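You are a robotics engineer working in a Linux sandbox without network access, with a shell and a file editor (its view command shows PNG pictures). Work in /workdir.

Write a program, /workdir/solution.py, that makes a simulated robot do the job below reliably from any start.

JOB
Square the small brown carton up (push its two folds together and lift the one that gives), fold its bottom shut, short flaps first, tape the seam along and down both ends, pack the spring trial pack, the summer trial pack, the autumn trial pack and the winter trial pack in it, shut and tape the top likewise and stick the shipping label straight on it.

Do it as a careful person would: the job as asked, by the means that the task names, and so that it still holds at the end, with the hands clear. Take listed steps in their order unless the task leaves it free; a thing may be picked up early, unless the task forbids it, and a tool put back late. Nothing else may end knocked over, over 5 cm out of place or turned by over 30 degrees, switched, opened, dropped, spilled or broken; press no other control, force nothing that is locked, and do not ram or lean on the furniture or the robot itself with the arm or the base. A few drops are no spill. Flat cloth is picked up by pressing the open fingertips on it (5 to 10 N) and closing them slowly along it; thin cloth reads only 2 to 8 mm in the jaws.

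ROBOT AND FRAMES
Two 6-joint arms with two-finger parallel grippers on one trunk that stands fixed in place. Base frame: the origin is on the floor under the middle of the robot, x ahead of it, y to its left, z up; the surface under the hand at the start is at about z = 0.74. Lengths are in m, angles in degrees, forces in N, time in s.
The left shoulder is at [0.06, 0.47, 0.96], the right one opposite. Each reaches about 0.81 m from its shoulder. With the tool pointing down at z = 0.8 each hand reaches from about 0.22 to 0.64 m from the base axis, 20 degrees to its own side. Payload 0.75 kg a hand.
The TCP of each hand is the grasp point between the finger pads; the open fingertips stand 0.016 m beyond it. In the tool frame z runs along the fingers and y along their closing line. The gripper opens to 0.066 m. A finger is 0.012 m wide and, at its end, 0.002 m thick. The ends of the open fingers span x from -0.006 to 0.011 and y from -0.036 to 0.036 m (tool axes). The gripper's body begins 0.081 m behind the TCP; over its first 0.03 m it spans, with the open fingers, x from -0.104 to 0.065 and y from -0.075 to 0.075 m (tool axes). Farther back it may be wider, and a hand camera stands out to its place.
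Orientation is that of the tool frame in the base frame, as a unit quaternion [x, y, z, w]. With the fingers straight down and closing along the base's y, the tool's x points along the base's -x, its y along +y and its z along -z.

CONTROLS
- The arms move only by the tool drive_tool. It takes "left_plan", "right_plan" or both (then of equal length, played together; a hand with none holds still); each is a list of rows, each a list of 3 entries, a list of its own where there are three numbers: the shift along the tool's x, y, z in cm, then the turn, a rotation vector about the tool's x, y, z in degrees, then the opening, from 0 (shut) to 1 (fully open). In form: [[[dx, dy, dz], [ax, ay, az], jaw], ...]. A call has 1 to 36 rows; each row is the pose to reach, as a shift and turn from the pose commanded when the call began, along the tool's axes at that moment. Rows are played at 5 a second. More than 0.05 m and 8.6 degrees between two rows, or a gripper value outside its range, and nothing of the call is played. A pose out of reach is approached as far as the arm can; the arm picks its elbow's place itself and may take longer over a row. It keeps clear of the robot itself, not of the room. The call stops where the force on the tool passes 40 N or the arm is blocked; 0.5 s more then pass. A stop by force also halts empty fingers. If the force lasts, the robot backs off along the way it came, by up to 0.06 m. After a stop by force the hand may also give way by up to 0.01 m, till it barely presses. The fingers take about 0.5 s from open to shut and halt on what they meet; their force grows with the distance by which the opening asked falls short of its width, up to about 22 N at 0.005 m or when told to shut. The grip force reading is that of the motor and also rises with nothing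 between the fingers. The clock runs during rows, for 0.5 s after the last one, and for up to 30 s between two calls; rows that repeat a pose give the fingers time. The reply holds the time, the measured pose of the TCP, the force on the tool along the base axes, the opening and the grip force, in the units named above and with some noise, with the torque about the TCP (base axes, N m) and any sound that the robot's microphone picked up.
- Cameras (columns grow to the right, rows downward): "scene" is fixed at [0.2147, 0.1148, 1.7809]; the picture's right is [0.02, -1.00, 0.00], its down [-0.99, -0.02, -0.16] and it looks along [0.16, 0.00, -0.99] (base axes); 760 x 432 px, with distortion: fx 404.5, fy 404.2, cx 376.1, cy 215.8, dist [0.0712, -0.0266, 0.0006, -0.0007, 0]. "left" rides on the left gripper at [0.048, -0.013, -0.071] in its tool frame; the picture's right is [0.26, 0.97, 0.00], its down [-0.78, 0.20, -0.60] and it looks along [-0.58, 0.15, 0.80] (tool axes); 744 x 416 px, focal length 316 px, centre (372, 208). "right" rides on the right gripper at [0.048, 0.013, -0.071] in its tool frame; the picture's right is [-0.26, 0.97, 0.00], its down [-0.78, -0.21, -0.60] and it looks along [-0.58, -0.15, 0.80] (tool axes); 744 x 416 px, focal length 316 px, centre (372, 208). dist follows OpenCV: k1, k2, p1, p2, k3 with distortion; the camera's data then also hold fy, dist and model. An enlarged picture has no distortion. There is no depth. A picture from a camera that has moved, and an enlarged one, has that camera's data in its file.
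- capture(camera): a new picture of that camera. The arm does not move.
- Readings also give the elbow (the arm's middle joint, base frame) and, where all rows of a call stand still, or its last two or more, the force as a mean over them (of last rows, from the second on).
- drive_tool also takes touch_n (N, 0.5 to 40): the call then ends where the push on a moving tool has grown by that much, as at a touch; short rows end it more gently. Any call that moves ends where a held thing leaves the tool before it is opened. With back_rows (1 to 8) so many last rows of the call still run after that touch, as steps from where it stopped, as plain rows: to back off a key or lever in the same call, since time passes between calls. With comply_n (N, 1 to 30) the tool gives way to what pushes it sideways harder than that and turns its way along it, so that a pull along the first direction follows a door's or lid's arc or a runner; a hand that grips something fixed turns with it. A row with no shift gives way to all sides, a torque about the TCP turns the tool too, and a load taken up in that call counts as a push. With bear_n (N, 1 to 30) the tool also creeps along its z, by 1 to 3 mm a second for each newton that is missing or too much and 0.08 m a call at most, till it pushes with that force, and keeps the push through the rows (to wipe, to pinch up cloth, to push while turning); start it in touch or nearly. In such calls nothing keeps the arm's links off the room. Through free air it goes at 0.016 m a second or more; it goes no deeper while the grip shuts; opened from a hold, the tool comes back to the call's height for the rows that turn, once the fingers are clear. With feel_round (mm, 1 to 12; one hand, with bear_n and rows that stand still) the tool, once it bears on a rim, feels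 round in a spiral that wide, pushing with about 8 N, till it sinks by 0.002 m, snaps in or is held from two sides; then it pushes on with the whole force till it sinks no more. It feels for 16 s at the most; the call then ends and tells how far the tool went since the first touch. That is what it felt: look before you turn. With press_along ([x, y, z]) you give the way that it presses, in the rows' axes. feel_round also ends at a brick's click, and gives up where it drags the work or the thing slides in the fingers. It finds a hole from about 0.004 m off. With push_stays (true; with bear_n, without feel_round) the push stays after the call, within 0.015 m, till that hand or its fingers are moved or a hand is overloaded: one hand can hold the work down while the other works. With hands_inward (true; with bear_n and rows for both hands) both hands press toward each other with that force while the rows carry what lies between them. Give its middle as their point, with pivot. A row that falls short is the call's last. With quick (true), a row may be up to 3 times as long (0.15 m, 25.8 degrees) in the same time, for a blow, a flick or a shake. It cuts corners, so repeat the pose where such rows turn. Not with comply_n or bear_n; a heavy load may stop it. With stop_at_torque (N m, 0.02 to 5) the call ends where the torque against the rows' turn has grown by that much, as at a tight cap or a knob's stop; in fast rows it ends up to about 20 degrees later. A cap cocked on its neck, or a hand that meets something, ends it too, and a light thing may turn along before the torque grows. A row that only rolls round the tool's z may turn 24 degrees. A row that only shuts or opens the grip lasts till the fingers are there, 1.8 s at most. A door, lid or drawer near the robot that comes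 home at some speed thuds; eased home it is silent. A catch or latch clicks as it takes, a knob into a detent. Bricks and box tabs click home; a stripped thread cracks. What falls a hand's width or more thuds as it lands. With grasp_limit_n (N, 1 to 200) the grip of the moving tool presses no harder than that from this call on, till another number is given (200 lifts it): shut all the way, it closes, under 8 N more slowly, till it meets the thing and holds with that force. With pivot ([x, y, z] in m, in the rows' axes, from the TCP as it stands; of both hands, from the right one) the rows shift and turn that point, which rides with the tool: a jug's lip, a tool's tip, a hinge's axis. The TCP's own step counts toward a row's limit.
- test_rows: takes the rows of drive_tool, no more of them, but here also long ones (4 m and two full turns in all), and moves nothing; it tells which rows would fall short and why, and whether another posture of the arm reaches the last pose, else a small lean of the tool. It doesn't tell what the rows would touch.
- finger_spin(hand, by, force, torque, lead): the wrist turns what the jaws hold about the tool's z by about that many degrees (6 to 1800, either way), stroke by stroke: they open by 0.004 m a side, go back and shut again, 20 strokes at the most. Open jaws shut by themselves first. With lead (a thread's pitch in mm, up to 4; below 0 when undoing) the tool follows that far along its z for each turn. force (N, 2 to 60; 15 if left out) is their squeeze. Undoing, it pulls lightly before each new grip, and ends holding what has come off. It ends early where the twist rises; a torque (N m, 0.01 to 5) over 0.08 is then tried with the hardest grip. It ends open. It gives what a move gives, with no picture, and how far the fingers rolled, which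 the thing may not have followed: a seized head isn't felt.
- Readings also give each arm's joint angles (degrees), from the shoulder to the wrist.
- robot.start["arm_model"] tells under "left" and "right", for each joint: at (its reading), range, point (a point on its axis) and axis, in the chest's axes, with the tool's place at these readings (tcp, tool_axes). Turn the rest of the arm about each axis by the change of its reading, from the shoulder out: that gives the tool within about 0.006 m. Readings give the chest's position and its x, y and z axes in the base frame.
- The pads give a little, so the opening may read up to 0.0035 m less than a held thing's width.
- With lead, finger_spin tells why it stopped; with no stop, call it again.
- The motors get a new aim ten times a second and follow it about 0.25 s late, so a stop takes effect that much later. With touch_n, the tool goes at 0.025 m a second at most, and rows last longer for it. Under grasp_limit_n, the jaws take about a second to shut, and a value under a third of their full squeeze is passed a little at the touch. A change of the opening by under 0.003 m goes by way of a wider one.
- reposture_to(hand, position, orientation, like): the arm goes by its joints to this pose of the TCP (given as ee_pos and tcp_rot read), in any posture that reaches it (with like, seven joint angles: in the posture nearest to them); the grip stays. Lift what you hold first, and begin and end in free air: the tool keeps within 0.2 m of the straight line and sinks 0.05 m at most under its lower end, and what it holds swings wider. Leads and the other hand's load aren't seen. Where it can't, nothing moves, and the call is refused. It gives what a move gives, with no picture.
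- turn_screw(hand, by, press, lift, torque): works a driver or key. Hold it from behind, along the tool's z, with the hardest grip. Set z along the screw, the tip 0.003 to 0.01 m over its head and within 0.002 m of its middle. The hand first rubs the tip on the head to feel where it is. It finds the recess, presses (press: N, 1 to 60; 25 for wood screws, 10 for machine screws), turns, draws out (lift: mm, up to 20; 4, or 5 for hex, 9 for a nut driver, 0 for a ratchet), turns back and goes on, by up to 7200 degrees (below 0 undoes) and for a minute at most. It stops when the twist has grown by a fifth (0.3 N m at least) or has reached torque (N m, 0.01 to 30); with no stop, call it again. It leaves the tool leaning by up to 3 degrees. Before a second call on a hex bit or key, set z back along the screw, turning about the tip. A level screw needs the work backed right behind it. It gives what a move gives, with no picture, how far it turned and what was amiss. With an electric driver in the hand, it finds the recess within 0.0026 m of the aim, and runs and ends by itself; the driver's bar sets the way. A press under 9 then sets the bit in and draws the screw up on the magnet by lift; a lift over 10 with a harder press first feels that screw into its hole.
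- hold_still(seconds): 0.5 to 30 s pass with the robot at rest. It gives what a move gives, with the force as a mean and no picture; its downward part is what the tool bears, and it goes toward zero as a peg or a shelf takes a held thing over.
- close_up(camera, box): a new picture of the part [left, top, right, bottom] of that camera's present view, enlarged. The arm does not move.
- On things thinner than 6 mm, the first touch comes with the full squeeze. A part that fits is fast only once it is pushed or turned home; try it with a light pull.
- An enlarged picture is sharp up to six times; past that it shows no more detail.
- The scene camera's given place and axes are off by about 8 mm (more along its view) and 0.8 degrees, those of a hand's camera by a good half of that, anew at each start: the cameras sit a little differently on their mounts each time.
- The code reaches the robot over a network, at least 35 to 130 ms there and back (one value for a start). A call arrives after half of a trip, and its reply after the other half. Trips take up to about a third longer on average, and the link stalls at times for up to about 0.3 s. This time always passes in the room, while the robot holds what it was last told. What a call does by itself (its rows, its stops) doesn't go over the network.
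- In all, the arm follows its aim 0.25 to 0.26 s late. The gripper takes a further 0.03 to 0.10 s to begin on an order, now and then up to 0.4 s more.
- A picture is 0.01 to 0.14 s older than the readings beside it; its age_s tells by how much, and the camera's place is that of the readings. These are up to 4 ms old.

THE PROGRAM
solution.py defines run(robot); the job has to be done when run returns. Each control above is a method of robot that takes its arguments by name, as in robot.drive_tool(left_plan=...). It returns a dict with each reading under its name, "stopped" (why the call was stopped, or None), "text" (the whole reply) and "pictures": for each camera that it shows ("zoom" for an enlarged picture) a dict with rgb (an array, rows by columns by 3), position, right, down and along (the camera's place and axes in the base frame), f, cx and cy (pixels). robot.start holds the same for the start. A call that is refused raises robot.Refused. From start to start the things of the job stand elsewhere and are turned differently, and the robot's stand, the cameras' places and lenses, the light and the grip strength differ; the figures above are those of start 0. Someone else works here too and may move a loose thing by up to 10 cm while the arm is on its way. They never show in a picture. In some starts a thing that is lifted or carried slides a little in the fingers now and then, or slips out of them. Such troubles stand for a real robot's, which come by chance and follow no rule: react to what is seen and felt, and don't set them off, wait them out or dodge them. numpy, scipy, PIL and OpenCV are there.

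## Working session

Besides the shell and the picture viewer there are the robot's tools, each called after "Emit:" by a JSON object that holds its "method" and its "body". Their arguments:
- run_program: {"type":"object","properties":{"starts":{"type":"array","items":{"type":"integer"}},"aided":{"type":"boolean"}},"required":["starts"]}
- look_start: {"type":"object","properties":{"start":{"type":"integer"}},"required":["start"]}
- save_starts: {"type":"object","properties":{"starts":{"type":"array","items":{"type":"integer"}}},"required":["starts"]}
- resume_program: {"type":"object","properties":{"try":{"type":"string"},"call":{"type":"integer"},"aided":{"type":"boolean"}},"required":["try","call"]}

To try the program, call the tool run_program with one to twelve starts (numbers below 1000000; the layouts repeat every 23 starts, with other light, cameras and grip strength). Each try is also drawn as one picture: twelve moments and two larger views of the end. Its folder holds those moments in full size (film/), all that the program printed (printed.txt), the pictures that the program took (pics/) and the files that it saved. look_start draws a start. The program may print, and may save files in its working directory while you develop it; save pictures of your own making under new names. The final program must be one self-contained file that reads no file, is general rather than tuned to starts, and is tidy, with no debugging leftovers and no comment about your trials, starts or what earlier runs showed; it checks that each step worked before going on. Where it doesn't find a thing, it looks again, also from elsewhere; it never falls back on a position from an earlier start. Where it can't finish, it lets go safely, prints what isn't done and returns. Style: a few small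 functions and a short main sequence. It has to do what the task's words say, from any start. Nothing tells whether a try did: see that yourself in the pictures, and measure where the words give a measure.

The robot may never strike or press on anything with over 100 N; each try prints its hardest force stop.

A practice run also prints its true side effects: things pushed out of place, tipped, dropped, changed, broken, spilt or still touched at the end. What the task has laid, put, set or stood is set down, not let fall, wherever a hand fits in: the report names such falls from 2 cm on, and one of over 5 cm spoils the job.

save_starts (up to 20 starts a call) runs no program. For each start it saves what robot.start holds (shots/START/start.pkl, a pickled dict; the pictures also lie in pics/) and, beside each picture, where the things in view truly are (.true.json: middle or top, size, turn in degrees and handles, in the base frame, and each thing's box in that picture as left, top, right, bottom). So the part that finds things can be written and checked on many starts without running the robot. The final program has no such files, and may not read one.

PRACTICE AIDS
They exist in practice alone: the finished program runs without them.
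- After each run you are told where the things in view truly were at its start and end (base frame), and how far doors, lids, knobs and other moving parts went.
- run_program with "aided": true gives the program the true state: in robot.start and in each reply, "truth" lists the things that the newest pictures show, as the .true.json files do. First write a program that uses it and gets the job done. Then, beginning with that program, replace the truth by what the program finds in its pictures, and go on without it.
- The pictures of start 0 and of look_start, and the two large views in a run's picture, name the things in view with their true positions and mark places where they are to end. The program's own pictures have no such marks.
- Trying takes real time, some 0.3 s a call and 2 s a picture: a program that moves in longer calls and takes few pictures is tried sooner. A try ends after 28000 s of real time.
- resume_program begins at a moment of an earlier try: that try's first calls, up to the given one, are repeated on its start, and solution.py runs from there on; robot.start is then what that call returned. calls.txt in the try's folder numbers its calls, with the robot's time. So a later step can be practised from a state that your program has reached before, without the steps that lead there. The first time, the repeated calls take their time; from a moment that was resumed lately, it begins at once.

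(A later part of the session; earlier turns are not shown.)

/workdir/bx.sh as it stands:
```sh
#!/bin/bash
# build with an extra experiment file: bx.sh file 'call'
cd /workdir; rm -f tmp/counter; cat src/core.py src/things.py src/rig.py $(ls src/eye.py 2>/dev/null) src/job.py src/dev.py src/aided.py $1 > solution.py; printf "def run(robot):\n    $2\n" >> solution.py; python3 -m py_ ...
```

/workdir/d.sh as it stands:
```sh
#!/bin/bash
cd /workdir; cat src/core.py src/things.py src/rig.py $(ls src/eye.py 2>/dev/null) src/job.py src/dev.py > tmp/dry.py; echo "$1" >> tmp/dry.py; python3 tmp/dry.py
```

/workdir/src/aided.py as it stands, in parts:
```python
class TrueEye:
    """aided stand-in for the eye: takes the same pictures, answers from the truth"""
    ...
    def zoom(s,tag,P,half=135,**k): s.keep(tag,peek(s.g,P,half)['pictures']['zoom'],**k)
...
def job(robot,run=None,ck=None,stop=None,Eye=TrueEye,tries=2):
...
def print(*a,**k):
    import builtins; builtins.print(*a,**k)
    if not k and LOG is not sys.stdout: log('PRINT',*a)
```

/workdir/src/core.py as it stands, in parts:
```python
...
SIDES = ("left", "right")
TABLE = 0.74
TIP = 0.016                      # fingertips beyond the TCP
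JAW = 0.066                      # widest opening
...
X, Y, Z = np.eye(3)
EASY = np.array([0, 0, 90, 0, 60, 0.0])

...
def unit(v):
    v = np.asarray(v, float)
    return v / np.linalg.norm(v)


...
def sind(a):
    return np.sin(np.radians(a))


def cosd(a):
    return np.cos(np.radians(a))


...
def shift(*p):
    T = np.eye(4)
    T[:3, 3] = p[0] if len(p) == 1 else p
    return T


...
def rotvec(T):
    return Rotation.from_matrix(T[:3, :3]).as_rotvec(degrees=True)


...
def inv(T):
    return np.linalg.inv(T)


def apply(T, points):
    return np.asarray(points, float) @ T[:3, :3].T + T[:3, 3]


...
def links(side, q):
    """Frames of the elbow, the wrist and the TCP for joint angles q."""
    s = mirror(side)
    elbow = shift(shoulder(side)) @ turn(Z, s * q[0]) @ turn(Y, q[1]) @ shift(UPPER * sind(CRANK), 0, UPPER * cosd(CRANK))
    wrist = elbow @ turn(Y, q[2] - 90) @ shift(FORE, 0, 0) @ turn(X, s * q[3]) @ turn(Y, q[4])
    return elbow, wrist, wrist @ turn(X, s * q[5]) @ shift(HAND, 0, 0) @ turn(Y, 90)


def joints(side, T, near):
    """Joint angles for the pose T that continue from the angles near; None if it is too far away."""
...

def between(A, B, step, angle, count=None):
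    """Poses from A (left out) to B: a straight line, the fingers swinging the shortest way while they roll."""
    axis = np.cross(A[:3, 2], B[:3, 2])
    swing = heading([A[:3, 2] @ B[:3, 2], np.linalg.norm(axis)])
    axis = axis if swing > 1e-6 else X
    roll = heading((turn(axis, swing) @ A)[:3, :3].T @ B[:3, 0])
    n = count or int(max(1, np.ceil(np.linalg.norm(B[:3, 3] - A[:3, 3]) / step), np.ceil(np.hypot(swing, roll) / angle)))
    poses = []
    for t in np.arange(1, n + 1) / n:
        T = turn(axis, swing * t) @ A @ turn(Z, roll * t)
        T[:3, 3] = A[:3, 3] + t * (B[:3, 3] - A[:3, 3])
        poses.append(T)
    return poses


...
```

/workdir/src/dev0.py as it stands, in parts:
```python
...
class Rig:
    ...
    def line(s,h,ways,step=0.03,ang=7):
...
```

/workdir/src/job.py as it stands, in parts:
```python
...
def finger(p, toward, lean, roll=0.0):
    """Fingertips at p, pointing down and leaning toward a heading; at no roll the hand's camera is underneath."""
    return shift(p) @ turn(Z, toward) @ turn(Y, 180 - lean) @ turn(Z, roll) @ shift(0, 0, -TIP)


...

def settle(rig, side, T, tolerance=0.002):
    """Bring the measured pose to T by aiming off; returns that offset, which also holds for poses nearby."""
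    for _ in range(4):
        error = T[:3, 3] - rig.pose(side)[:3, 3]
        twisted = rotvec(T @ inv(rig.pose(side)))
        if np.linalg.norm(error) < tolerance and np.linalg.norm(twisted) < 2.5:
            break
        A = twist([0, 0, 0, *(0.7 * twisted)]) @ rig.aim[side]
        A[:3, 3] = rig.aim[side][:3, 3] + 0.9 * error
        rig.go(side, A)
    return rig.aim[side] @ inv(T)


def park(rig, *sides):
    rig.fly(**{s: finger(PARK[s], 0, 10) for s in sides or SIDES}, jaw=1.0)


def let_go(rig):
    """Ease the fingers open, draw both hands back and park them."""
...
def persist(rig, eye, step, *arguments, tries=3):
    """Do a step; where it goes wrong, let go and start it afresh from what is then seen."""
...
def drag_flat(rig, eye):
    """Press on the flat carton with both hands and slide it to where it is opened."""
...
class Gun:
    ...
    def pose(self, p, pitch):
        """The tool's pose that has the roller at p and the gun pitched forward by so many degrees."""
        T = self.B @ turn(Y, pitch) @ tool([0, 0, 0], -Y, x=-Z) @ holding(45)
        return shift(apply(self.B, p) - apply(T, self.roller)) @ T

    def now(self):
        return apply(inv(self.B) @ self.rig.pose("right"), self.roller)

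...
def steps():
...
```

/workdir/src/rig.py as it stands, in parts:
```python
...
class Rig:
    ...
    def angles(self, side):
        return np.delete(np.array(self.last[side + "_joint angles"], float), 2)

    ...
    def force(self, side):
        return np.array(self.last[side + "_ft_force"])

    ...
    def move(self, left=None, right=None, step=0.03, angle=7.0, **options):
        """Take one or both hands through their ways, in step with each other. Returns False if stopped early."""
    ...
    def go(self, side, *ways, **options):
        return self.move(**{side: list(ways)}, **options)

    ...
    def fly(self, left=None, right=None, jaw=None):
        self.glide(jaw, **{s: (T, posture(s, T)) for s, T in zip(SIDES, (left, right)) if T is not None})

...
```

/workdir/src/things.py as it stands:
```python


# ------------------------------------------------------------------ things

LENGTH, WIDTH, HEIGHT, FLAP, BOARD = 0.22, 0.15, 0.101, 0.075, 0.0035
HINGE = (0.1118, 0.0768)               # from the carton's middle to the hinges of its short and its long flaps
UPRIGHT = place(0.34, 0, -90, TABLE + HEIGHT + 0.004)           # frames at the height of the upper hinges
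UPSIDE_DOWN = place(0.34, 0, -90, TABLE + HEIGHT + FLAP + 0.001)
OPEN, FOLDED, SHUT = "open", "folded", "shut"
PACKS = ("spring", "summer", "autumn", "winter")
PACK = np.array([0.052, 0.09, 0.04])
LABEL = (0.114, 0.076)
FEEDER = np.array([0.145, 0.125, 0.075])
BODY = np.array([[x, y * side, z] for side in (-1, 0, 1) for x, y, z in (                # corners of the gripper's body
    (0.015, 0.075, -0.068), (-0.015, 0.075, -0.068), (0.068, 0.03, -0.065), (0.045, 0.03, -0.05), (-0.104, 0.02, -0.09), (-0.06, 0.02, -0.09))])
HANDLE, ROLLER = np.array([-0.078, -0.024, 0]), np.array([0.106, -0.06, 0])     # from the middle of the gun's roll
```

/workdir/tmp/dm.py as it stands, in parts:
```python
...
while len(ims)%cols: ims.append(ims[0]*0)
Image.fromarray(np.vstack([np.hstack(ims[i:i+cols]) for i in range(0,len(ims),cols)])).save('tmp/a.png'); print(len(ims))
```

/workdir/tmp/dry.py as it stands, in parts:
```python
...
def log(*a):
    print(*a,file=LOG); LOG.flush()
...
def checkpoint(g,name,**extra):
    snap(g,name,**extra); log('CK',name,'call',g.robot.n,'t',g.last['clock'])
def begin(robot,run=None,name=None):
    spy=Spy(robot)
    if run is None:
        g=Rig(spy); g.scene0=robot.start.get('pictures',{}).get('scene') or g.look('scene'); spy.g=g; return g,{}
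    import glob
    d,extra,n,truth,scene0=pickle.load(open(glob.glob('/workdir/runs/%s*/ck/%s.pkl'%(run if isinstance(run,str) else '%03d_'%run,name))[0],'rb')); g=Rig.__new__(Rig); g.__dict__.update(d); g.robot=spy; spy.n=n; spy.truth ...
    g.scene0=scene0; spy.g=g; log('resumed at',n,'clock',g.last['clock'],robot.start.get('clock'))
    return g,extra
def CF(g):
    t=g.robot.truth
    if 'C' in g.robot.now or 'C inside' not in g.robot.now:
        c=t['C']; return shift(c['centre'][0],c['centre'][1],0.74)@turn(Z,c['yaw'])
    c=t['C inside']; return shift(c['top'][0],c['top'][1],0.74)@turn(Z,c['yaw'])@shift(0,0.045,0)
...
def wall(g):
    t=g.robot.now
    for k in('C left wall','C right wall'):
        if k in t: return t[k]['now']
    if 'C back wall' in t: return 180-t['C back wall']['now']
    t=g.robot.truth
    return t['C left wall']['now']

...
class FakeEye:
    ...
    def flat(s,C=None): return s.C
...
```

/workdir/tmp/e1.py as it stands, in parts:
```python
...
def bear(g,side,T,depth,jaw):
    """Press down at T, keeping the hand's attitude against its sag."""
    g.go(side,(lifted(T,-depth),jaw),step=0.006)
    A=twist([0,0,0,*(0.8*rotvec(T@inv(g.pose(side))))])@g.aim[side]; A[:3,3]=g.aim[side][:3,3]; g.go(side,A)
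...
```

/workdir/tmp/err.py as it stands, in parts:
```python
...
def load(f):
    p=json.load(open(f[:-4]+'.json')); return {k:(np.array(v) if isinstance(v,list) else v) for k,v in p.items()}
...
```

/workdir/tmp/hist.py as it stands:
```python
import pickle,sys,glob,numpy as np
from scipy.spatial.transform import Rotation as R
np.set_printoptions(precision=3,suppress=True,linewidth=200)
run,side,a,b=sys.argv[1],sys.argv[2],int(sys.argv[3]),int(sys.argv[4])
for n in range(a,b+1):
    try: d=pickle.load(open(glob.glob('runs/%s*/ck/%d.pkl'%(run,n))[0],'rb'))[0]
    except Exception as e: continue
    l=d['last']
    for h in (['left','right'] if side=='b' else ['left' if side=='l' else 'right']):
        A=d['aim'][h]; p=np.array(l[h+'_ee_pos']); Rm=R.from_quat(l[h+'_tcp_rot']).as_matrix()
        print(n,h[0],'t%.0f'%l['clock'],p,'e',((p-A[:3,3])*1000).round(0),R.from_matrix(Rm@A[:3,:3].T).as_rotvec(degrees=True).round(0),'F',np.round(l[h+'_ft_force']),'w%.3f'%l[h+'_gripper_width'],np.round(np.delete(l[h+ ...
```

Emit:
{"method": "run_program", "body": {"starts": [11,14,10,20], "aided": true}}

```text
start 11: the program ran to its end; ended at 143 s after 84 calls; force stops 4, the hardest at 50 N; side effects: none; picture: runs/081_start11/film.png
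truly, at the start (base frame, m): small brown carton middle [0.387, -0.12, 0.742], turned -88.0 degrees; spring trial pack middle [0.31, 0.357, 0.76], turned -109.0 degrees; small brown carton inside top [0.343, -0.122, 0.818], turned -88.0 degrees; summer trial pack middle [0.29, 0.193, 0.76], turned 73.0 degrees; autumn trial pack middle [0.442, 0.344, 0.76], turned 149.0 degrees; winter trial pack middle [0.438, 0.142, 0.76], turned 128.0 degrees; shipping label middle [0.575, 0.172, 0.815], turned -97.0 degrees; small brown carton left wall middle [0.386, -0.085, 0.748], turned to 2.0 degrees (shut 90.0, open 0.0); small brown carton left bottom flap middle [0.301, -0.088, 0.748], turned to 0.0 degrees (shut 90.0, open 0.0); small brown carton front bottom flap middle [0.298, -0.123, 0.742], turned to 0.0 degrees (shut 90.0, open 0.0); small brown carton left top flap middle [0.471, -0.083, 0.748], turned to 0.0 degrees (shut 90.0, open 0.0); small brown carton front top flap middle [0.476, -0.118, 0.742], turned to 0.0 degrees (shut 90.0, open 0.0); small brown carton back wall middle [0.392, -0.27, 0.751], turned to 178.0 degrees (shut 90.0, open 0.0); small brown carton back bottom flap middle [0.303, -0.273, 0.751], turned to 0.0 degrees (shut 90.0, open 0.0); small brown carton back top flap middle [0.48, -0.267, 0.751], turned to 0.0 degrees (shut 90.0, open 0.0); label feeder middle [0.601, 0.168, 0.777], turned -97.0 degrees
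truly, at the end (base frame, m): small brown carton middle [0.35, -0.059, 0.742], turned -89.0 degrees; spring trial pack middle [0.31, 0.357, 0.76], turned -109.0 degrees; small brown carton inside top [0.305, -0.06, 0.818], turned -89.0 degrees; summer trial pack middle [0.272, 0.189, 0.76], turned 87.0 degrees; autumn trial pack middle [0.442, 0.344, 0.76], turned 149.0 degrees; winter trial pack middle [0.552, 0.395, 0.76], turned 31.0 degrees; shipping label middle [0.575, 0.172, 0.815], turned -97.0 degrees; red tape gun middle [0.418, -0.505, 0.769], turned 16.0 degrees; small brown carton right wall middle [0.353, -0.245, 0.744], turned to 2.0 degrees (shut 90.0, open 0.0); small brown carton back bottom flap middle [0.263, -0.211, 0.751], turned to 0.0 degrees (shut 90.0, open 0.0); small brown carton back wall middle [0.352, -0.209, 0.751], turned to 178.0 degrees (shut 90.0, open 0.0); small brown carton back top flap middle [0.441, -0.208, 0.751], turned to 0.0 degrees (shut 90.0, open 0.0)
truly, parts that move: small brown carton left wall turns from 90 (shut) to 0 (open) degrees: 2 at the start, 2 to 2 on the way, 2 at the end; small brown carton left bottom flap turns from 90 (shut) to 0 (open) degrees: 0 at the start, 0 to 0 on the way, 0 at the end; small brown carton front bottom flap turns from 90 (shut) to 0 (open) degrees: 0 at the start, 0 to 0.1 on the way, 0.1 at the end; small brown carton left top flap turns from 90 (shut) to 0 (open) degrees: 0 at the start, 0 to 0 on the way, 0 at the end; small brown carton front top flap turns from 90 (shut) to 0 (open) degrees: 0 at the start, 0 to 0.1 on the way, 0.1 at the end; small brown carton back wall turns from 90 (shut) to 0 (open) degrees: 178 at the start, 178 to 178 on the way, 178 at the end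; small brown carton back bottom flap turns from 90 (shut) to 0 (open) degrees: 0 at the start, 0 to 0 on the way, 0 at the end; small brown carton back top flap turns from 90 (shut) to 0 (open) degrees: 0 at the start, 0 to 0 on the way, 0 at the end
set aside: the summer pack has slipped out of the fingers

start 14: the program ran to its end; ended at 204 s after 152 calls; force stops 0; side effects: none; picture: runs/081_start14/film.png
truly, at the start (base frame, m): small brown carton middle [0.462, -0.097, 0.742], turned -69.0 degrees; spring trial pack middle [0.413, 0.293, 0.76], turned -151.0 degrees; small brown carton inside top [0.42, -0.113, 0.818], turned -69.0 degrees; summer trial pack middle [0.403, 0.133, 0.76], turned -70.0 degrees; autumn trial pack middle [0.547, 0.334, 0.76], turned -167.0 degrees; winter trial pack middle [0.548, 0.189, 0.76], turned -131.0 degrees; shipping label middle [0.674, 0.184, 0.815], turned -108.0 degrees; small brown carton left bottom flap middle [0.37, -0.095, 0.748], turned to 0.0 degrees (shut 90.0, open 0.0); small brown carton left wall middle [0.449, -0.064, 0.748], turned to 2.0 degrees (shut 90.0, open 0.0); small brown carton front bottom flap middle [0.379, -0.129, 0.742], turned to 0.0 degrees (shut 90.0, open 0.0); small brown carton left top flap middle [0.528, -0.033, 0.748], turned to 0.0 degrees (shut 90.0, open 0.0); small brown carton front top flap middle [0.545, -0.065, 0.742], turned to 0.0 degrees (shut 90.0, open 0.0); small brown carton back bottom flap middle [0.433, -0.269, 0.751], turned to 0.0 degrees (shut 90.0, open 0.0); small brown carton back wall middle [0.516, -0.237, 0.751], turned to 178.0 degrees (shut 90.0, open 0.0); small brown carton back top flap middle [0.598, -0.205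, 0.751], turned to 0.0 degrees (shut 90.0, open 0.0); label feeder middle [0.699, 0.175, 0.777], turned -108.0 degrees
truly, at the end (base frame, m): small brown carton middle [0.445, -0.009, 0.742], turned -86.0 degrees; spring trial pack middle [0.413, 0.293, 0.76], turned -151.0 degrees; small brown carton inside top [0.4, -0.013, 0.818], turned -86.0 degrees; summer trial pack middle [0.426, 0.42, 0.76], turned -89.0 degrees; autumn trial pack middle [0.547, 0.334, 0.76], turned -167.0 degrees; winter trial pack middle [0.551, 0.441, 0.76], turned -89.0 degrees; shipping label middle [0.674, 0.184, 0.815], turned -108.0 degrees; small brown carton right wall middle [0.458, -0.194, 0.744], turned to 2.0 degrees (shut 90.0, open 0.0); small brown carton left wall middle [0.442, 0.026, 0.748], turned to 2.0 degrees (shut 90.0, open 0.0); small brown carton back wall middle [0.456, -0.159, 0.751], turned to 178.0 degrees (shut 90.0, open 0.0); small brown carton left top flap middle [0.527, 0.032, 0.748], turned to 0.0 degrees (shut 90.0, open 0.0); small brown carton left bottom flap middle [0.357, 0.019, 0.748], turned to 0.1 degrees (shut 90.0, open 0.0); small brown carton back bottom flap middle [0.367, -0.166, 0.751], turned to 0.3 degrees (shut 90.0, open 0.0); small brown carton back top flap middle [0.544, -0.152, 0.751], turned to 0.2 degrees (shut 90.0, open 0.0); small brown carton front top flap middle [0.533, -0.003, 0.742], turned to 0.2 degrees (shut 90.0, open 0.0); small brown carton front bottom flap middle [0.356, -0.016, 0.742], turned to 0.1 degrees (shut 90.0, open 0.0)
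truly, parts that move: small brown carton left bottom flap turns from 90 (shut) to 0 (open) degrees: 0 at the start, 0 to 0.1 on the way, 0.1 at the end; small brown carton left wall turns from 90 (shut) to 0 (open) degrees: 2 at the start, 2 to 2 on the way, 2 at the end; small brown carton front bottom flap turns from 90 (shut) to 0 (open) degrees: 0 at the start, 0 to 0.1 on the way, 0.1 at the end; small brown carton left top flap turns from 90 (shut) to 0 (open) degrees: 0 at the start, 0 to 0 on the way, 0 at the end; small brown carton front top flap turns from 90 (shut) to 0 (open) degrees: 0 at the start, 0 to 0.2 on the way, 0.2 at the end; small brown carton back bottom flap turns from 90 (shut) to 0 (open) degrees: 0 at the start, 0 to 0.3 on the way, 0.3 at the end; small brown carton back wall turns from 90 (shut) to 0 (open) degrees: 178 at the start, 178 to 178 on the way, 178 at the end; small brown carton back top flap turns from 90 (shut) to 0 (open) degrees: 0 at the start, 0 to 0.2 on the way, 0.2 at the end

start 10: the program ran to its end; ended at 119 s after 71 calls; force stops 4, the hardest at 58 N; side effects: none; picture: runs/081_start10/film.png
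truly, at the start (base frame, m): spring trial pack middle [0.246, 0.255, 0.76], turned -58.0 degrees; small brown carton inside top [0.272, -0.116, 0.818], turned -56.0 degrees; summer trial pack middle [0.389, 0.41, 0.76], turned -66.0 degrees; autumn trial pack middle [0.405, 0.235, 0.76], turned -62.0 degrees; winter trial pack middle [0.312, 0.11, 0.76], turned -147.0 degrees; shipping label middle [0.526, 0.193, 0.815], turned -108.0 degrees; small brown carton left wall middle [0.289, -0.062, 0.748], turned to 2.0 degrees (shut 90.0, open 0.0); small brown carton left top flap middle [0.36, -0.015, 0.748], turned to 0.0 degrees (shut 90.0, open 0.0); small brown carton front top flap middle [0.383, -0.042, 0.742], turned to 0.0 degrees (shut 90.0, open 0.0); small brown carton left bottom flap middle [0.218, -0.109, 0.748], turned to 0.0 degrees (shut 90.0, open 0.0); small brown carton front bottom flap middle [0.235, -0.14, 0.742], turned to 0.0 degrees (shut 90.0, open 0.0); small brown carton back wall middle [0.392, -0.216, 0.751], turned to 178.0 degrees (shut 90.0, open 0.0); small brown carton back top flap middle [0.466, -0.167, 0.751], turned to 0.0 degrees (shut 90.0, open 0.0); label feeder middle [0.551, 0.185, 0.777], turned -108.0 degrees; small brown carton back bottom flap middle [0.318, -0.265, 0.751], turned to 0.0 degrees (shut 90.0, open 0.0); small brown carton right wall middle [0.411, -0.245, 0.744], turned to 2.0 degrees (shut 90.0, open 0.0)
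truly, at the end (base frame, m): small brown carton middle [0.335, -0.047, 0.742], turned -87.0 degrees; spring trial pack middle [0.246, 0.255, 0.76], turned -58.0 degrees; small brown carton inside top [0.291, -0.049, 0.818], turned -87.0 degrees; autumn trial pack middle [0.405, 0.235, 0.76], turned -62.0 degrees; winter trial pack middle [0.531, 0.42, 0.76], turned -90.0 degrees; shipping label middle [0.526, 0.193, 0.815], turned -108.0 degrees; red tape gun middle [0.429, -0.422, 0.769], turned 23.0 degrees; small brown carton right bottom flap middle [0.259, -0.236, 0.744], turned to 0.1 degrees (shut 90.0, open 0.0); small brown carton right wall middle [0.344, -0.232, 0.744], turned to 2.0 degrees (shut 90.0, open 0.0); small brown carton back bottom flap middle [0.254, -0.201, 0.751], turned to 0.0 degrees (shut 90.0, open 0.0); small brown carton back wall middle [0.342, -0.196, 0.751], turned to 178.0 degrees (shut 90.0, open 0.0); small brown carton right top flap middle [0.429, -0.228, 0.744], turned to 0.0 degrees (shut 90.0, open 0.0); small brown carton back top flap middle [0.431, -0.192, 0.751], turned to 0.0 degrees (shut 90.0, open 0.0)
truly, parts that move: small brown carton left wall turns from 90 (shut) to 0 (open) degrees: 2 at the start, 2 to 2 on the way, 2 at the end; small brown carton left top flap turns from 90 (shut) to 0 (open) degrees: 0 at the start, 0 to 0 on the way, 0 at the end; small brown carton front top flap turns from 90 (shut) to 0 (open) degrees: 0 at the start, 0 to 0.1 on the way, 0.1 at the end; small brown carton left bottom flap turns from 90 (shut) to 0 (open) degrees: 0 at the start, 0 to 0 on the way, 0 at the end; small brown carton front bottom flap turns from 90 (shut) to 0 (open) degrees: 0 at the start, 0 to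 0.1 on the way, 0.1 at the end; small brown carton back wall turns from 90 (shut) to 0 (open) degrees: 178 at the start, 178 to 178 on the way, 178 at the end; small brown carton back top flap turns from 90 (shut) to 0 (open) degrees: 0 at the start, 0 to 0 on the way, 0 at the end; small brown carton back bottom flap turns from 90 (shut) to 0 (open) degrees: 0 at the start, 0 to 0 on the way, 0 at the end

start 20: the program ran to its end; ended at 124 s after 72 calls; force stops 4, the hardest at 51 N; side effects: none; picture: runs/081_start20/film.png
truly, at the start (base frame, m): small brown carton middle [0.4, -0.045, 0.742], turned -90.0 degrees; spring trial pack middle [0.305, 0.27, 0.76], turned -88.0 degrees; small brown carton inside top [0.355, -0.045, 0.818], turned -90.0 degrees; summer trial pack middle [0.377, 0.191, 0.76], turned -106.0 degrees; autumn trial pack middle [0.43, 0.27, 0.76], turned -91.0 degrees; winter trial pack middle [0.441, 0.348, 0.76], turned 96.0 degrees; shipping label middle [0.555, 0.23, 0.815], turned -90.0 degrees; small brown carton left bottom flap middle [0.315, -0.01, 0.748], turned to 0.0 degrees (shut 90.0, open 0.0); small brown carton left wall middle [0.4, -0.01, 0.748], turned to 2.0 degrees (shut 90.0, open 0.0); small brown carton front bottom flap middle [0.311, -0.045, 0.742], turned to 0.0 degrees (shut 90.0, open 0.0); small brown carton left top flap middle [0.485, -0.01, 0.748], turned to 0.0 degrees (shut 90.0, open 0.0); small brown carton front top flap middle [0.489, -0.045, 0.742], turned to 0.0 degrees (shut 90.0, open 0.0); small brown carton back bottom flap middle [0.311, -0.195, 0.751], turned to 0.0 degrees (shut 90.0, open 0.0); small brown carton back wall middle [0.4, -0.195, 0.751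], turned to 178.0 degrees (shut 90.0, open 0.0); small brown carton back top flap middle [0.489, -0.195, 0.751], turned to 0.0 degrees (shut 90.0, open 0.0); label feeder middle [0.581, 0.23, 0.777], turned -90.0 degrees
truly, at the end (base frame, m): small brown carton middle [0.355, -0.045, 0.742], turned -91.0 degrees; spring trial pack middle [0.305, 0.27, 0.76], turned -88.0 degrees; small brown carton inside top [0.31, -0.044, 0.818], turned -91.0 degrees; summer trial pack middle [0.309, 0.419, 0.76], turned -89.0 degrees; autumn trial pack middle [0.43, 0.27, 0.76], turned -91.0 degrees; winter trial pack middle [0.441, 0.348, 0.76], turned 96.0 degrees; shipping label middle [0.555, 0.23, 0.815], turned -90.0 degrees; red tape gun middle [0.414, -0.476, 0.769], turned 10.0 degrees; small brown carton right wall middle [0.353, -0.23, 0.744], turned to 2.0 degrees (shut 90.0, open 0.0); small brown carton back bottom flap middle [0.264, -0.194, 0.751], turned to 0.0 degrees (shut 90.0, open 0.0); small brown carton back wall middle [0.353, -0.194, 0.751], turned to 178.0 degrees (shut 90.0, open 0.0); small brown carton right top flap middle [0.438, -0.23, 0.744], turned to 0.0 degrees (shut 90.0, open 0.0); small brown carton back top flap middle [0.442, -0.195, 0.751], turned to 0.0 degrees (shut 90.0, open 0.0)
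truly, parts that move: small brown carton left bottom flap turns from 90 (shut) to 0 (open) degrees: 0 at the start, 0 to 0 on the way, 0 at the end; small brown carton left wall turns from 90 (shut) to 0 (open) degrees: 2 at the start, 2 to 2 on the way, 2 at the end; small brown carton front bottom flap turns from 90 (shut) to 0 (open) degrees: 0 at the start, 0 to 0.1 on the way, 0.1 at the end; small brown carton left top flap turns from 90 (shut) to 0 (open) degrees: 0 at the start, 0 to 0 on the way, 0 at the end; small brown carton front top flap turns from 90 (shut) to 0 (open) degrees: 0 at the start, 0 to 0.1 on the way, 0.1 at the end; small brown carton back bottom flap turns from 90 (shut) to 0 (open) degrees: 0 at the start, 0 to 0 on the way, 0 at the end; small brown carton back wall turns from 90 (shut) to 0 (open) degrees: 178 at the start, 178 to 178 on the way, 178 at the end; small brown carton back top flap turns from 90 (shut) to 0 (open) degrees: 0 at the start, 0 to 0 on the way, 0 at the end
```

```bash
cd /workdir; for s in 11 14 10 20; do echo "## $s"; grep -v tube runs/081_start$s/log.txt | cut -c1-170 | tail -22; done; python3 tmp/hist.py 081_start20 b 30 42 | cut -c1-200
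```

```text
## 11
  #11 drive_tool: stopped in row 10 (left hand): the held thing left the tool; the commanded pose is now the | 
PRINT set aside: the summer pack has slipped out of the fingers
edge 0.21600000000000008
CK dragged call 43 t 71.5
lean 12 table {'left': -0.0005, 'right': -0.0003} [-1.9  5.  12.3] [-13.3  -7.3  36.1]
  #48 drive_tool: stopped in row 1 (right hand): the force on the tool passed its limit at 40 N (the reading | 
FAILED stopped in row 1 (right hand): the force on the tool passed its limit at 40 N (the readings are from after the stop); the commanded pose is now the measured one
  #58 drive_tool: stopped in row 7 (right hand): the force on the tool passed its limit at 46 N (the reading | 
FAILED stopped in row 7 (right hand): the force on the tool passed its limit at 46 N (the readings are from after the stop); the commanded pose is now the measured one
  #68 drive_tool: stopped in row 7 (right hand): the force on the tool passed its limit at 42 N (the reading | 
FAILED stopped in row 7 (right hand): the force on the tool passed its limit at 42 N (the readings are from after the stop); the commanded pose is now the measured one
  #78 drive_tool: stopped in row 7 (right hand): the force on the tool passed its limit at 50 N (the reading | 
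FAILED stopped in row 7 (right hand): the force on the tool passed its limit at 50 N (the readings are from after the stop); the commanded pose is now the measured one
## 14
edge 0.31800000000000017
CK dragged call 49 t 79.2
lean 12 table {'left': 0.0003, 'right': -0.0005} [-4.9  8.1 15.5] [-10.6  -6.   26.7]
  want 0 30 h [0.2, 2.1] [0.2, 19.1] F [-14  23  17] [ -4 -17   6] [24, -15] WALL 2.0 tilt 3
  want 2.5 30 h [1.8, 2.7] [1.9, 18.5] F [-10  21  14] [ -5 -18   8] [20, -16] WALL 2.0 tilt 2
  want 0 20 h [0.4, 2.3] [0.4, 19.0] F [-10  17  12] [ -5 -12   5] [18, -10] WALL 2.0 tilt 3
lean 22 table {'left': 0.0003, 'right': -0.0005} [-8.4  9.9 17.4] [-8.7 -4.8 22.7]
  want 0 30 h [0.7, 1.9] [0.7, 18.6] F [-9 19 11] [ -6 -18   8] [19, -15] WALL 2.0 tilt 3
  want 2.5 30 h [3.2, 1.6] [3.1, 15.7] F [-9 17 11] [ -5 -17   5] [18, -15] WALL 2.0 tilt 2
  want 0 20 h [0.6, 3.0] [0.7, 19.3] F [-8 14 10] [ -4 -11   4] [14, -9] WALL 2.0 tilt 3
lean 3 table {'left': -0.0003, 'right': -0.0008} [-7.8  8.  13.3] [-8.2 -5.4 19.9]
  want 0 30 h [0.1, 3.2] [0.1, 17.2] F [-12  20  11] [ -6 -15   8] [19, -12] WALL 2.0 tilt 2
  want 2.5 30 h [1.6, 2.3] [1.8, 16.0] F [-8 17 10] [ -5 -15   6] [17, -13] WALL 2.0 tilt 2
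  want 0 20 h [0.3, 3.1] [0.3, 18.1] F [-9 14 10] [ -7 -11   6] [14, -9] WALL 2.0 tilt 2
lean 34 table {'left': -0.0011, 'right': -0.0008} [-12.7  10.5  17.1] [-4.5 -3.1 15.5]
  want 0 30 h [0.6, 2.3] [0.8, 15.2] F [-9 18 13] [ -4 -16   5] [17, -13] WALL 2.0 tilt 2
  want 2.5 30 h [0.7, 0.4] [0.6, 14.3] F [-6 15  8] [ -5 -14   4] [14, -14] WALL 2.0 tilt 2
  want 0 20 h [0.6, 2.6] [0.7, 18.4] F [-7 13  9] [ -5 -10   3] [12, -9] WALL 2.0 tilt 2
## 10
edge 0.2340000000000001
CK dragged call 31 t 49.6
  #35 drive_tool: stopped in row 7 (right hand): the force on the tool passed its limit at 58 N (the reading | 
FAILED stopped in row 7 (right hand): the force on the tool passed its limit at 58 N (the readings are from after the stop); the commanded pose is now the measured one
  #45 drive_tool: stopped in row 7 (right hand): the force on the tool passed its limit at 49 N (the reading | 
FAILED stopped in row 7 (right hand): the force on the tool passed its limit at 49 N (the readings are from after the stop); the commanded pose is now the measured one
  #55 drive_tool: stopped in row 7 (right hand): the force on the tool passed its limit at 46 N (the reading | 
FAILED stopped in row 7 (right hand): the force on the tool passed its limit at 46 N (the readings are from after the stop); the commanded pose is now the measured one
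  #65 drive_tool: stopped in row 7 (right hand): the force on the tool passed its limit at 51 N (the reading | 
FAILED stopped in row 7 (right hand): the force on the tool passed its limit at 51 N (the readings are from after the stop); the commanded pose is now the measured one
## 20
edge 0.20800000000000007
CK dragged call 32 t 49.2
  #36 drive_tool: stopped in row 7 (right hand): the force on the tool passed its limit at 44 N (the reading | 
FAILED stopped in row 7 (right hand): the force on the tool passed its limit at 44 N (the readings are from after the stop); the commanded pose is now the measured one
  #46 drive_tool: stopped in row 7 (right hand): the force on the tool passed its limit at 49 N (the reading | 
FAILED stopped in row 7 (right hand): the force on the tool passed its limit at 49 N (the readings are from after the stop); the commanded pose is now the measured one
  #56 drive_tool: stopped in row 7 (right hand): the force on the tool passed its limit at 51 N (the reading | 
FAILED stopped in row 7 (right hand): the force on the tool passed its limit at 51 N (the readings are from after the stop); the commanded pose is now the measured one
  #66 drive_tool: stopped in row 7 (right hand): the force on the tool passed its limit at 51 N (the reading | 
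FAILED stopped in row 7 (right hand): the force on the tool passed its limit at 51 N (the readings are from after the stop); the commanded pose is now the measured one
30 l t49 [0.272 0.427 1.04 ] e [ 5. -3.  4.] [-1. -1. -0.] F [ 2. -0.  0.] w0.066 [ 13 -34 125  -2  79  13] 
30 r t49 [ 0.263 -0.431  1.027] e [-4. -1. -8.] [ 1.  0. -0.] F [ 0. -0. -3.] w0.066 [ 12 -36 128  -1  78  12] 
31 l t49 [0.272 0.427 1.04 ] e [ 5. -3.  4.] [-1. -1. -0.] F [ 2. -0.  0.] w0.066 [ 13 -34 125  -2  79  13] 
31 r t49 [ 0.263 -0.431  1.027] e [-4. -1. -8.] [ 1.  0. -0.] F [ 0. -0. -3.] w0.066 [ 12 -36 128  -1  78  12] 
32 l t49 [0.272 0.427 1.04 ] e [ 5. -3.  4.] [-1. -1. -0.] F [ 2. -0.  0.] w0.066 [ 13 -34 125  -2  79  13] 
32 r t49 [ 0.263 -0.431  1.027] e [-4. -1. -8.] [ 1.  0. -0.] F [ 0. -0. -3.] w0.066 [ 12 -36 128  -1  78  12] 
33 l t54 [0.358 0.093 0.84 ] e [1. 0. 4.] [ 1. -0. -1.] F [-2.  3.  0.] w0.000 [48 29 93 10 50 41] 
33 r t54 [ 0.349 -0.329  0.838] e [-1.  2.  2.] [ 1. -1. -1.] F [ 0. -0.  2.] w0.000 [ 21   7 128  12  41  13] 
34 l t54 [0.358 0.093 0.84 ] e [1. 0. 4.] [ 1. -0. -1.] F [-2.  3.  0.] w0.000 [48 29 93 10 50 41] 
34 r t54 [ 0.349 -0.329  0.838] e [-1.  2.  2.] [ 1. -1. -1.] F [ 0. -0.  2.] w0.000 [ 21   7 128  12  41  13] 
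35 l t55 [0.363 0.089 0.779] e [ 5. -3.  8.] [-0. -1. -0.] F [ 0. -1.  3.] w0.000 [48 36 94 12 41 39] 
35 r t55 [ 0.352 -0.327  0.772] e [2. 4. 1.] [ 1. -1. -1.] F [0. 0. 3.] w0.000 [ 21  19 130  17  29   8] 
36 l t57 [0.362 0.09  0.755] e [0. 0. 0.] [0. 0. 0.] F [-2.  2.  5.] w0.000 [48 39 94 13 38 38] stopped in row 7 (right hand): the force
36 r t57 [ 0.351 -0.327  0.758] e [0. 0. 0.] [0. 0. 0.] F [-0.  1.  6.] w0.000 [ 21  21 130  20  26   4] stopped in row 7 (right hand): the force
37 l t58 [0.361 0.086 0.758] e [-1. -4.  2.] [-0. -0. -0.] F [ 0. -2.  1.] w0.016 [49 39 94 13 38 38] 
37 r t58 [ 0.351 -0.322  0.759] e [-0.  5.  1.] [ 0. -0.  0.] F [-2.  4.  4.] w0.015 [ 22  21 130  20  26   4] 
38 l t60 [0.361 0.1   0.798] e [-0. -1. -7.] [ 0.  0. -0.] F [ 3. -4. -3.] w0.016 [48 33 96 12 44 39] 
38 r t60 [ 0.35  -0.336  0.802] e [-0. -1. -5.] [-0.  1.  0.] F [ 2.  1. -3.] w0.016 [ 19  13 130  15  35   8] 
39 l t64 [0.361 0.101 1.019] e [ -1.   0. -11.] [ 1.  1. -0.] F [ 0.  0. -2.] w0.016 [48 18 74  8 80 46] 
39 r t64 [ 0.35  -0.337  1.022] e [-1. -2. -8.] [-0.  1.  0.] F [ 1.  1. -2.] w0.016 [ 19  -9 108   9  78  19] 
40 l t68 [0.267 0.429 1.036] e [-1. -1.  1.] [-1. -0. -0.] F [ 2. -1.  1.] w0.066 [ 13 -35 126  -1  79  12] 
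40 r t68 [ 0.268 -0.429  1.036] e [1. 1. 0.] [0. 0. 0.] F [3. 0. 2.] w0.066 [ 13 -35 126  -2  79  13] 
41 l t68 [0.267 0.429 1.036] e [-1. -1.  1.] [-1. -0. -0.] F [ 2. -1.  1.] w0.066 [ 13 -35 126  -1  79  12] 
41 r t68 [ 0.268 -0.429  1.036] e [1. 1. 0.] [0. 0. 0.] F [3. 0. 2.] w0.066 [ 13 -35 126  -2  79  13] 
42 l t68 [0.267 0.429 1.036] e [-1. -1.  1.] [-1. -0. -0.] F [ 2. -1.  1.] w0.066 [ 13 -35 126  -1  79  12] 
42 r t68 [ 0.268 -0.429  1.036] e [1. 1. 0.] [0. 0. 0.] F [3. 0. 2.] w0.066 [ 13 -35 126  -2  79  13] 
```

```bash
cd /workdir && cat tmp/hist.py; cat > tmp/stiff.py <<'EOF'
import glob,pickle,sys
exec(open('src/core.py').read())
def jac(side,q):
    T=links(side,q)[2]; J=np.zeros((6,6))
    for i in range(6):
        d=np.zeros(6); d[i]=0.01; U=links(side,q+d)[2]
        J[:3,i]=(U[:3,3]-T[:3,3])/np.radians(0.01); J[3:,i]=rotvec(U@inv(T))/0.01
    return J
D=[]
for f in glob.glob('runs/0[78]*/ck/[0-9]*.pkl'):
    d=pickle.load(open(f,'rb'))[0]; l=d['last']
    if l.get('stopped'): continue
    for s in SIDES:
        F=np.array(l[s+'_ft_force']); M=np.array(l[s+'_moment'])
        if np.linalg.norm(F)<8: continue
        q=np.delete(np.array(l[s+'_joint angles'],float),2)
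        T=shift(l[s+'_ee_pos']); T[:3,:3]=Rotation.from_quat(l[s+'_tcp_rot']).as_matrix()
        q=joints(s,T,q); qa=joints(s,d['aim'][s],q) if q is not None else None
        if qa is None or abs(q[4])<15: continue
        D.append((int(f.split('start')[1].split('/')[0]),*np.radians(q-qa),*(jac(s,q).T@np.r_[F,M])))
D=np.array(D); print(len(D))
for i in range(6):
    e,t=D[:,1+i],D[:,7+i]; ok=np.abs(e)<0.3
    k=(e[ok]@t[ok])/(e[ok]@e[ok]); print(i,'k',round(k,1),'k2',round((t[ok]@t[ok])/(e[ok]@t[ok]),1),'res',np.std(t[ok]-k*e[ok]).round(2),'range',np.percentile(np.abs(t),95).round(1),[round((e[m]@t[m])/(e[m]@e[m])) for m in [ok&(D[:,0]==n) for n in (10,11,14,20)]])
import matplotlib; matplotlib.use('Agg'); import matplotlib.pyplot as plt
fig,ax=plt.subplots(2,3,figsize=(14,8))
for i in range(6): ax.flat[i].scatter(np.degrees(D[:,1+i]),D[:,7+i],s=3,c=D[:,0])
fig.savefig('tmp/a.png')
EOF
python3 tmp/stiff.py
```

```text
import pickle,sys,glob,numpy as np
from scipy.spatial.transform import Rotation as R
np.set_printoptions(precision=3,suppress=True,linewidth=200)
run,side,a,b=sys.argv[1],sys.argv[2],int(sys.argv[3]),int(sys.argv[4])
for n in range(a,b+1):
    try: d=pickle.load(open(glob.glob('runs/%s*/ck/%d.pkl'%(run,n))[0],'rb'))[0]
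    except Exception as e: continue
    l=d['last']
    for h in (['left','right'] if side=='b' else ['left' if side=='l' else 'right']):
        A=d['aim'][h]; p=np.array(l[h+'_ee_pos']); Rm=R.from_quat(l[h+'_tcp_rot']).as_matrix()
        print(n,h[0],'t%.0f'%l['clock'],p,'e',((p-A[:3,3])*1000).round(0),R.from_matrix(Rm@A[:3,:3].T).as_rotvec(degrees=True).round(0),'F',np.round(l[h+'_ft_force']),'w%.3f'%l[h+'_gripper_width'],np.round(np.delete(l[h+'_joint angles'],2)).astype(int),(l['stopped'] or '')[:40])
1368
0 k 68.4 k2 70.4 res 0.74 range 7.6 [74, 71, 66, 68]
1 k 162.0 k2 285.3 res 2.26 range 10.3 [154, 173, 84, 207]
2 k 120.8 k2 300.6 res 2.25 range 5.8 [160, 162, 86, 125]
3 k 32.0 k2 129.7 res 0.99 range 2.6 [39, 26, 27, 46]
4 k 51.7 k2 334.6 res 1.25 range 3.2 [32, 33, 48, 51]
5 k 4.2 k2 8.4 res 0.12 range 0.3 [2, 4, 3, 6]Traceback (most recent call last):
  File "/workdir/tmp/stiff.py", line 25, in <module>
    import matplotlib; matplotlib.use('Agg'); import matplotlib.pyplot as plt
    ^^^^^^^^^^^^^^^^^
ModuleNotFoundError: No module named 'matplotlib'
```

```bash
cd /workdir && sed -i '/^import matplotlib/,$d' tmp/stiff.py && cat >> tmp/stiff.py <<'EOF'
im=np.full((800,1500,3),255,np.uint8)
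for i in range(6):
    e,t=np.degrees(D[:,1+i]),D[:,7+i]; se,st=np.percentile(np.abs(e),97)*1.2,np.percentile(np.abs(t),99)*1.2
    ox,oy=250+500*(i%3),200+400*(i//3)
    cv2.line(im,(ox-240,oy),(ox+240,oy),(0,0,0)); cv2.line(im,(ox,oy-190),(ox,oy+190),(0,0,0))
    for a,b,n in zip(e,t,D[:,0]):
        if abs(a)<se and abs(b)<st: cv2.circle(im,(int(ox+240*a/se),int(oy-190*b/st)),1,{10:(255,0,0),11:(0,160,0),14:(0,0,255)}.get(n,(0,0,0)),-1)
    k=least_squares(lambda k:(t-k*np.radians(e))/st,[50.],loss='cauchy',f_scale=0.03).x[0]
    cv2.putText(im,'j%d x%.1fdeg y%.1f k%.0f'%(i,se,st,k),(ox-240,oy-175),0,0.5,(0,0,0))
cv2.imwrite('tmp/a.png',im)
EOF
python3 tmp/stiff.py >/dev/null
```

```text
(no output)
```

View /workdir/tmp/a.png

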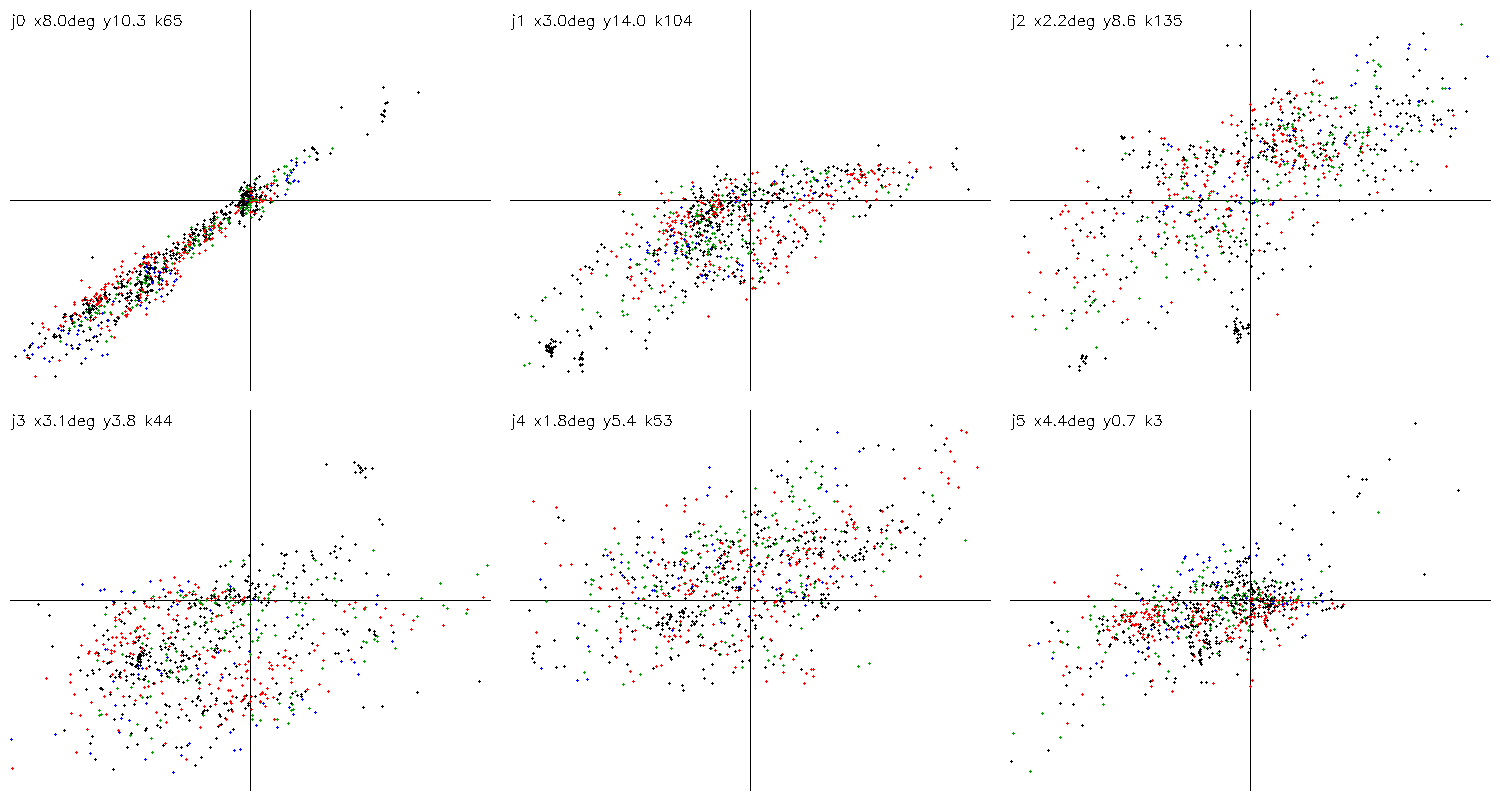

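```bash
cd /workdir && python3 - <<'EOF'
import re
s=open('src/core.py').read()
s=s.replace('''EASY = np.array''','''STIFF = np.radians([68, 320, 300, 120, 200, 1000])       # of the joints, in N m per degree
EASY = np.array''')
s=s.replace('''def between(A, B''','''def give(side, q, force):
    """How far the aim has to lie beyond the TCP for the soft arm to exert this force."""
    p = links(side, q)[2][:3, 3]
    J = np.column_stack([links(side, q + d)[2][:3, 3] - p for d in 0.01 * np.eye(6)]) / 0.01
    return J @ (np.degrees(J).T @ force / STIFF)


def between(A, B''')
open('src/core.py','w').write(s)
s=open('src/job.py').read()
s=s.replace('''def settle(rig''','''def bear(rig, force, **ways):
    """Push on with one or both hands, each along its own way, until they read this force; returns what was added to the aims."""
    start = dict(rig.aim)
    for _ in range(6):
        missing = {s: force + rig.force(s) @ way for s, way in ways.items()}
        if max(map(abs, missing.values())) < 2.5:
            break
        rig.move(**{s: shift(give(s, rig.angles(s), missing[s] * way)) @ rig.aim[s] for s, way in ways.items()}, step=0.006)
    return {s: rig.aim[s] @ inv(start[s]) for s in ways}


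def settle(rig''')
open('src/job.py','w').write(s)
EOF
cat > tmp/opn.py <<'EOF'
def opn(robot):
    global OPENING
    g,x=begin(robot); eye=TrueEye(g); g.task='x'; park(g)
    OPENING=(0.36,-0.05,-90,0.08)
    for what,step,*a in steps()[:4]:
        try: persist(g,eye,step,*a,tries=1)
        except Failed: pass
    C=drag_flat(g,eye); checkpoint(g,'dragged')
    def L(push,z): return C@finger([push-0.11,0,z],0,lean,roll)@shift(0,-jaw*JAW/2*(roll==-90),0),jaw
    def R(push,z,a=0,lean=8):
        fold=np.array([0.11+0.15*cosd(a),0,0.15*sind(a)])
        return C@finger(fold-push*unit(fold+0.11*X)+[0,0,z],180,lean,90),0.0
    def tipz(s): return apply(g.pose(s),[0,jaw*JAW/2*(roll==-90)*(s=='left'),TIP])[2]
    def on(o,w): return (o@w[0],w[1])
    for lean,roll,jaw,hs in ((21,0,0.3,(0,0)),(28,0,0.3,(0,)),(14,0,0.3,(0,)),(35,0,0.3,(0,)),(42,-90,0.0,(1.7,1.7)),(30,-90,1.0,(3,)),(22,180,0.3,(0,))):
      try:
        g.fly(L(-0.024,0.06)[0],R(-0.024,0.06)[0],jaw=0.0); C=eye.flat(C)
        g.move(L(-0.024,0.012),R(-0.024,0.012))
        n=g.robot.n; bear(g,10,left=-Z,right=-Z)
        z0={s:tipz(s) for s in SIDES}
        log('lean',lean,roll,'table',{s:float(round(z0[s]-TABLE,4)) for s in SIDES},g.force('left'),g.force('right'),g.robot.n-n)
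        for hl in hs:
            want={'left':z0['left']+hl/1000,'right':z0['right']+0.0045}; zl,zr=want['left']-TABLE-0.005,want['right']-TABLE-0.002
            g.move([L(-0.015,zl+0.016),L(-0.01,zl)],[R(-0.015,zr+0.012),R(-0.01,zr)],step=0.008)
            for _ in range(4):
                el,er=want['left']-tipz('left'),want['right']-tipz('right')
                if max(abs(el),abs(er)/2)<0.0008: break
                zl+=el; zr+=er; g.move(L(-0.01,zl),R(-0.01,zr))
            g.move(L(0.003,zl),R(0.005,zr),step=0.007)
            F=min(24,7.3/(C[0,3]-0.06)); n=g.robot.n
            o=bear(g,F,left=C[:3,0],right=-C[:3,0]); h2=[float(round(1000*(tipz(s)-z0[s]),1)) for s in SIDES]; Fs=[g.force(s).round().astype(int) for s in SIDES]
            g.go('right',on(o['right'],R(0.005,zr,12)),step=0.008); h3=[float(round(1000*(tipz(s)-z0[s]),1)) for s in SIDES]
            eye.zoom('t',apply(C,[0.07,0,0.02]),165)
            log('  want',hl,round(F),g.robot.n-n,'h',h2,h3,'F',*Fs,[round(g.force(s)[1]) for s in SIDES],'off',*[(1000*o[s][:3,3]).round().astype(int) for s in SIDES],'WALL',wall(g),'tilt',g.robot.now.get('C',{}).get('tilt'))
            g.move([L(0.008,zl),L(-0.018,zl+0.003)],[R(0.01,zr,2),R(-0.018,zr)],step=0.01)
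            eye.zoom('t',apply(C,[0.07,0,0.02]),165); C=CF(g)
            if wall(g)>2.05: log('   rest',wall(g))
        g.move(L(-0.024,0.06),R(-0.024,0.06))
      except Failed as e:
        log('FAILED',e); let_go(g); C=eye.flat()
EOF
./d.sh "
for s,T in (('right',finger([0.35,-0.33,0.75],90,8,90)),('left',finger([0.36,0.09,0.75],-90,22,0))):
    q=posture(s,T); print(q.round(),[ (1000*give(s,q,10*w)).round(1) for w in (X,Y,Z)])
" && ./bx.sh tmp/opn.py 'opn(robot)'
```

```text
[ 21.  20. 130.  16.  29.   7.] [array([11.9, -3. ,  4.1]), array([-3. , 14.2,  1.7]), array([4.1, 1.7, 4.1])]
[ 45.  35. 102.  32.  30. -71.] [array([25.8, 12.8,  4.6]), array([12.8, 17.4, -4.8]), array([ 4.6, -4.8,  9.4])]
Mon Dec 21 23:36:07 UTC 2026
```

```bash
cd /workdir && sed -i 's/o=bear(g,F,left=C\[:3,0\],right=-C\[:3,0\])/o=bear(g,F,left=C[:3,0]-0.2*Z,right=-C[:3,0])/' tmp/opn.py && ./bx.sh tmp/opn.py 'opn(robot)'
```

```text
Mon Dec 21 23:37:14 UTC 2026
```

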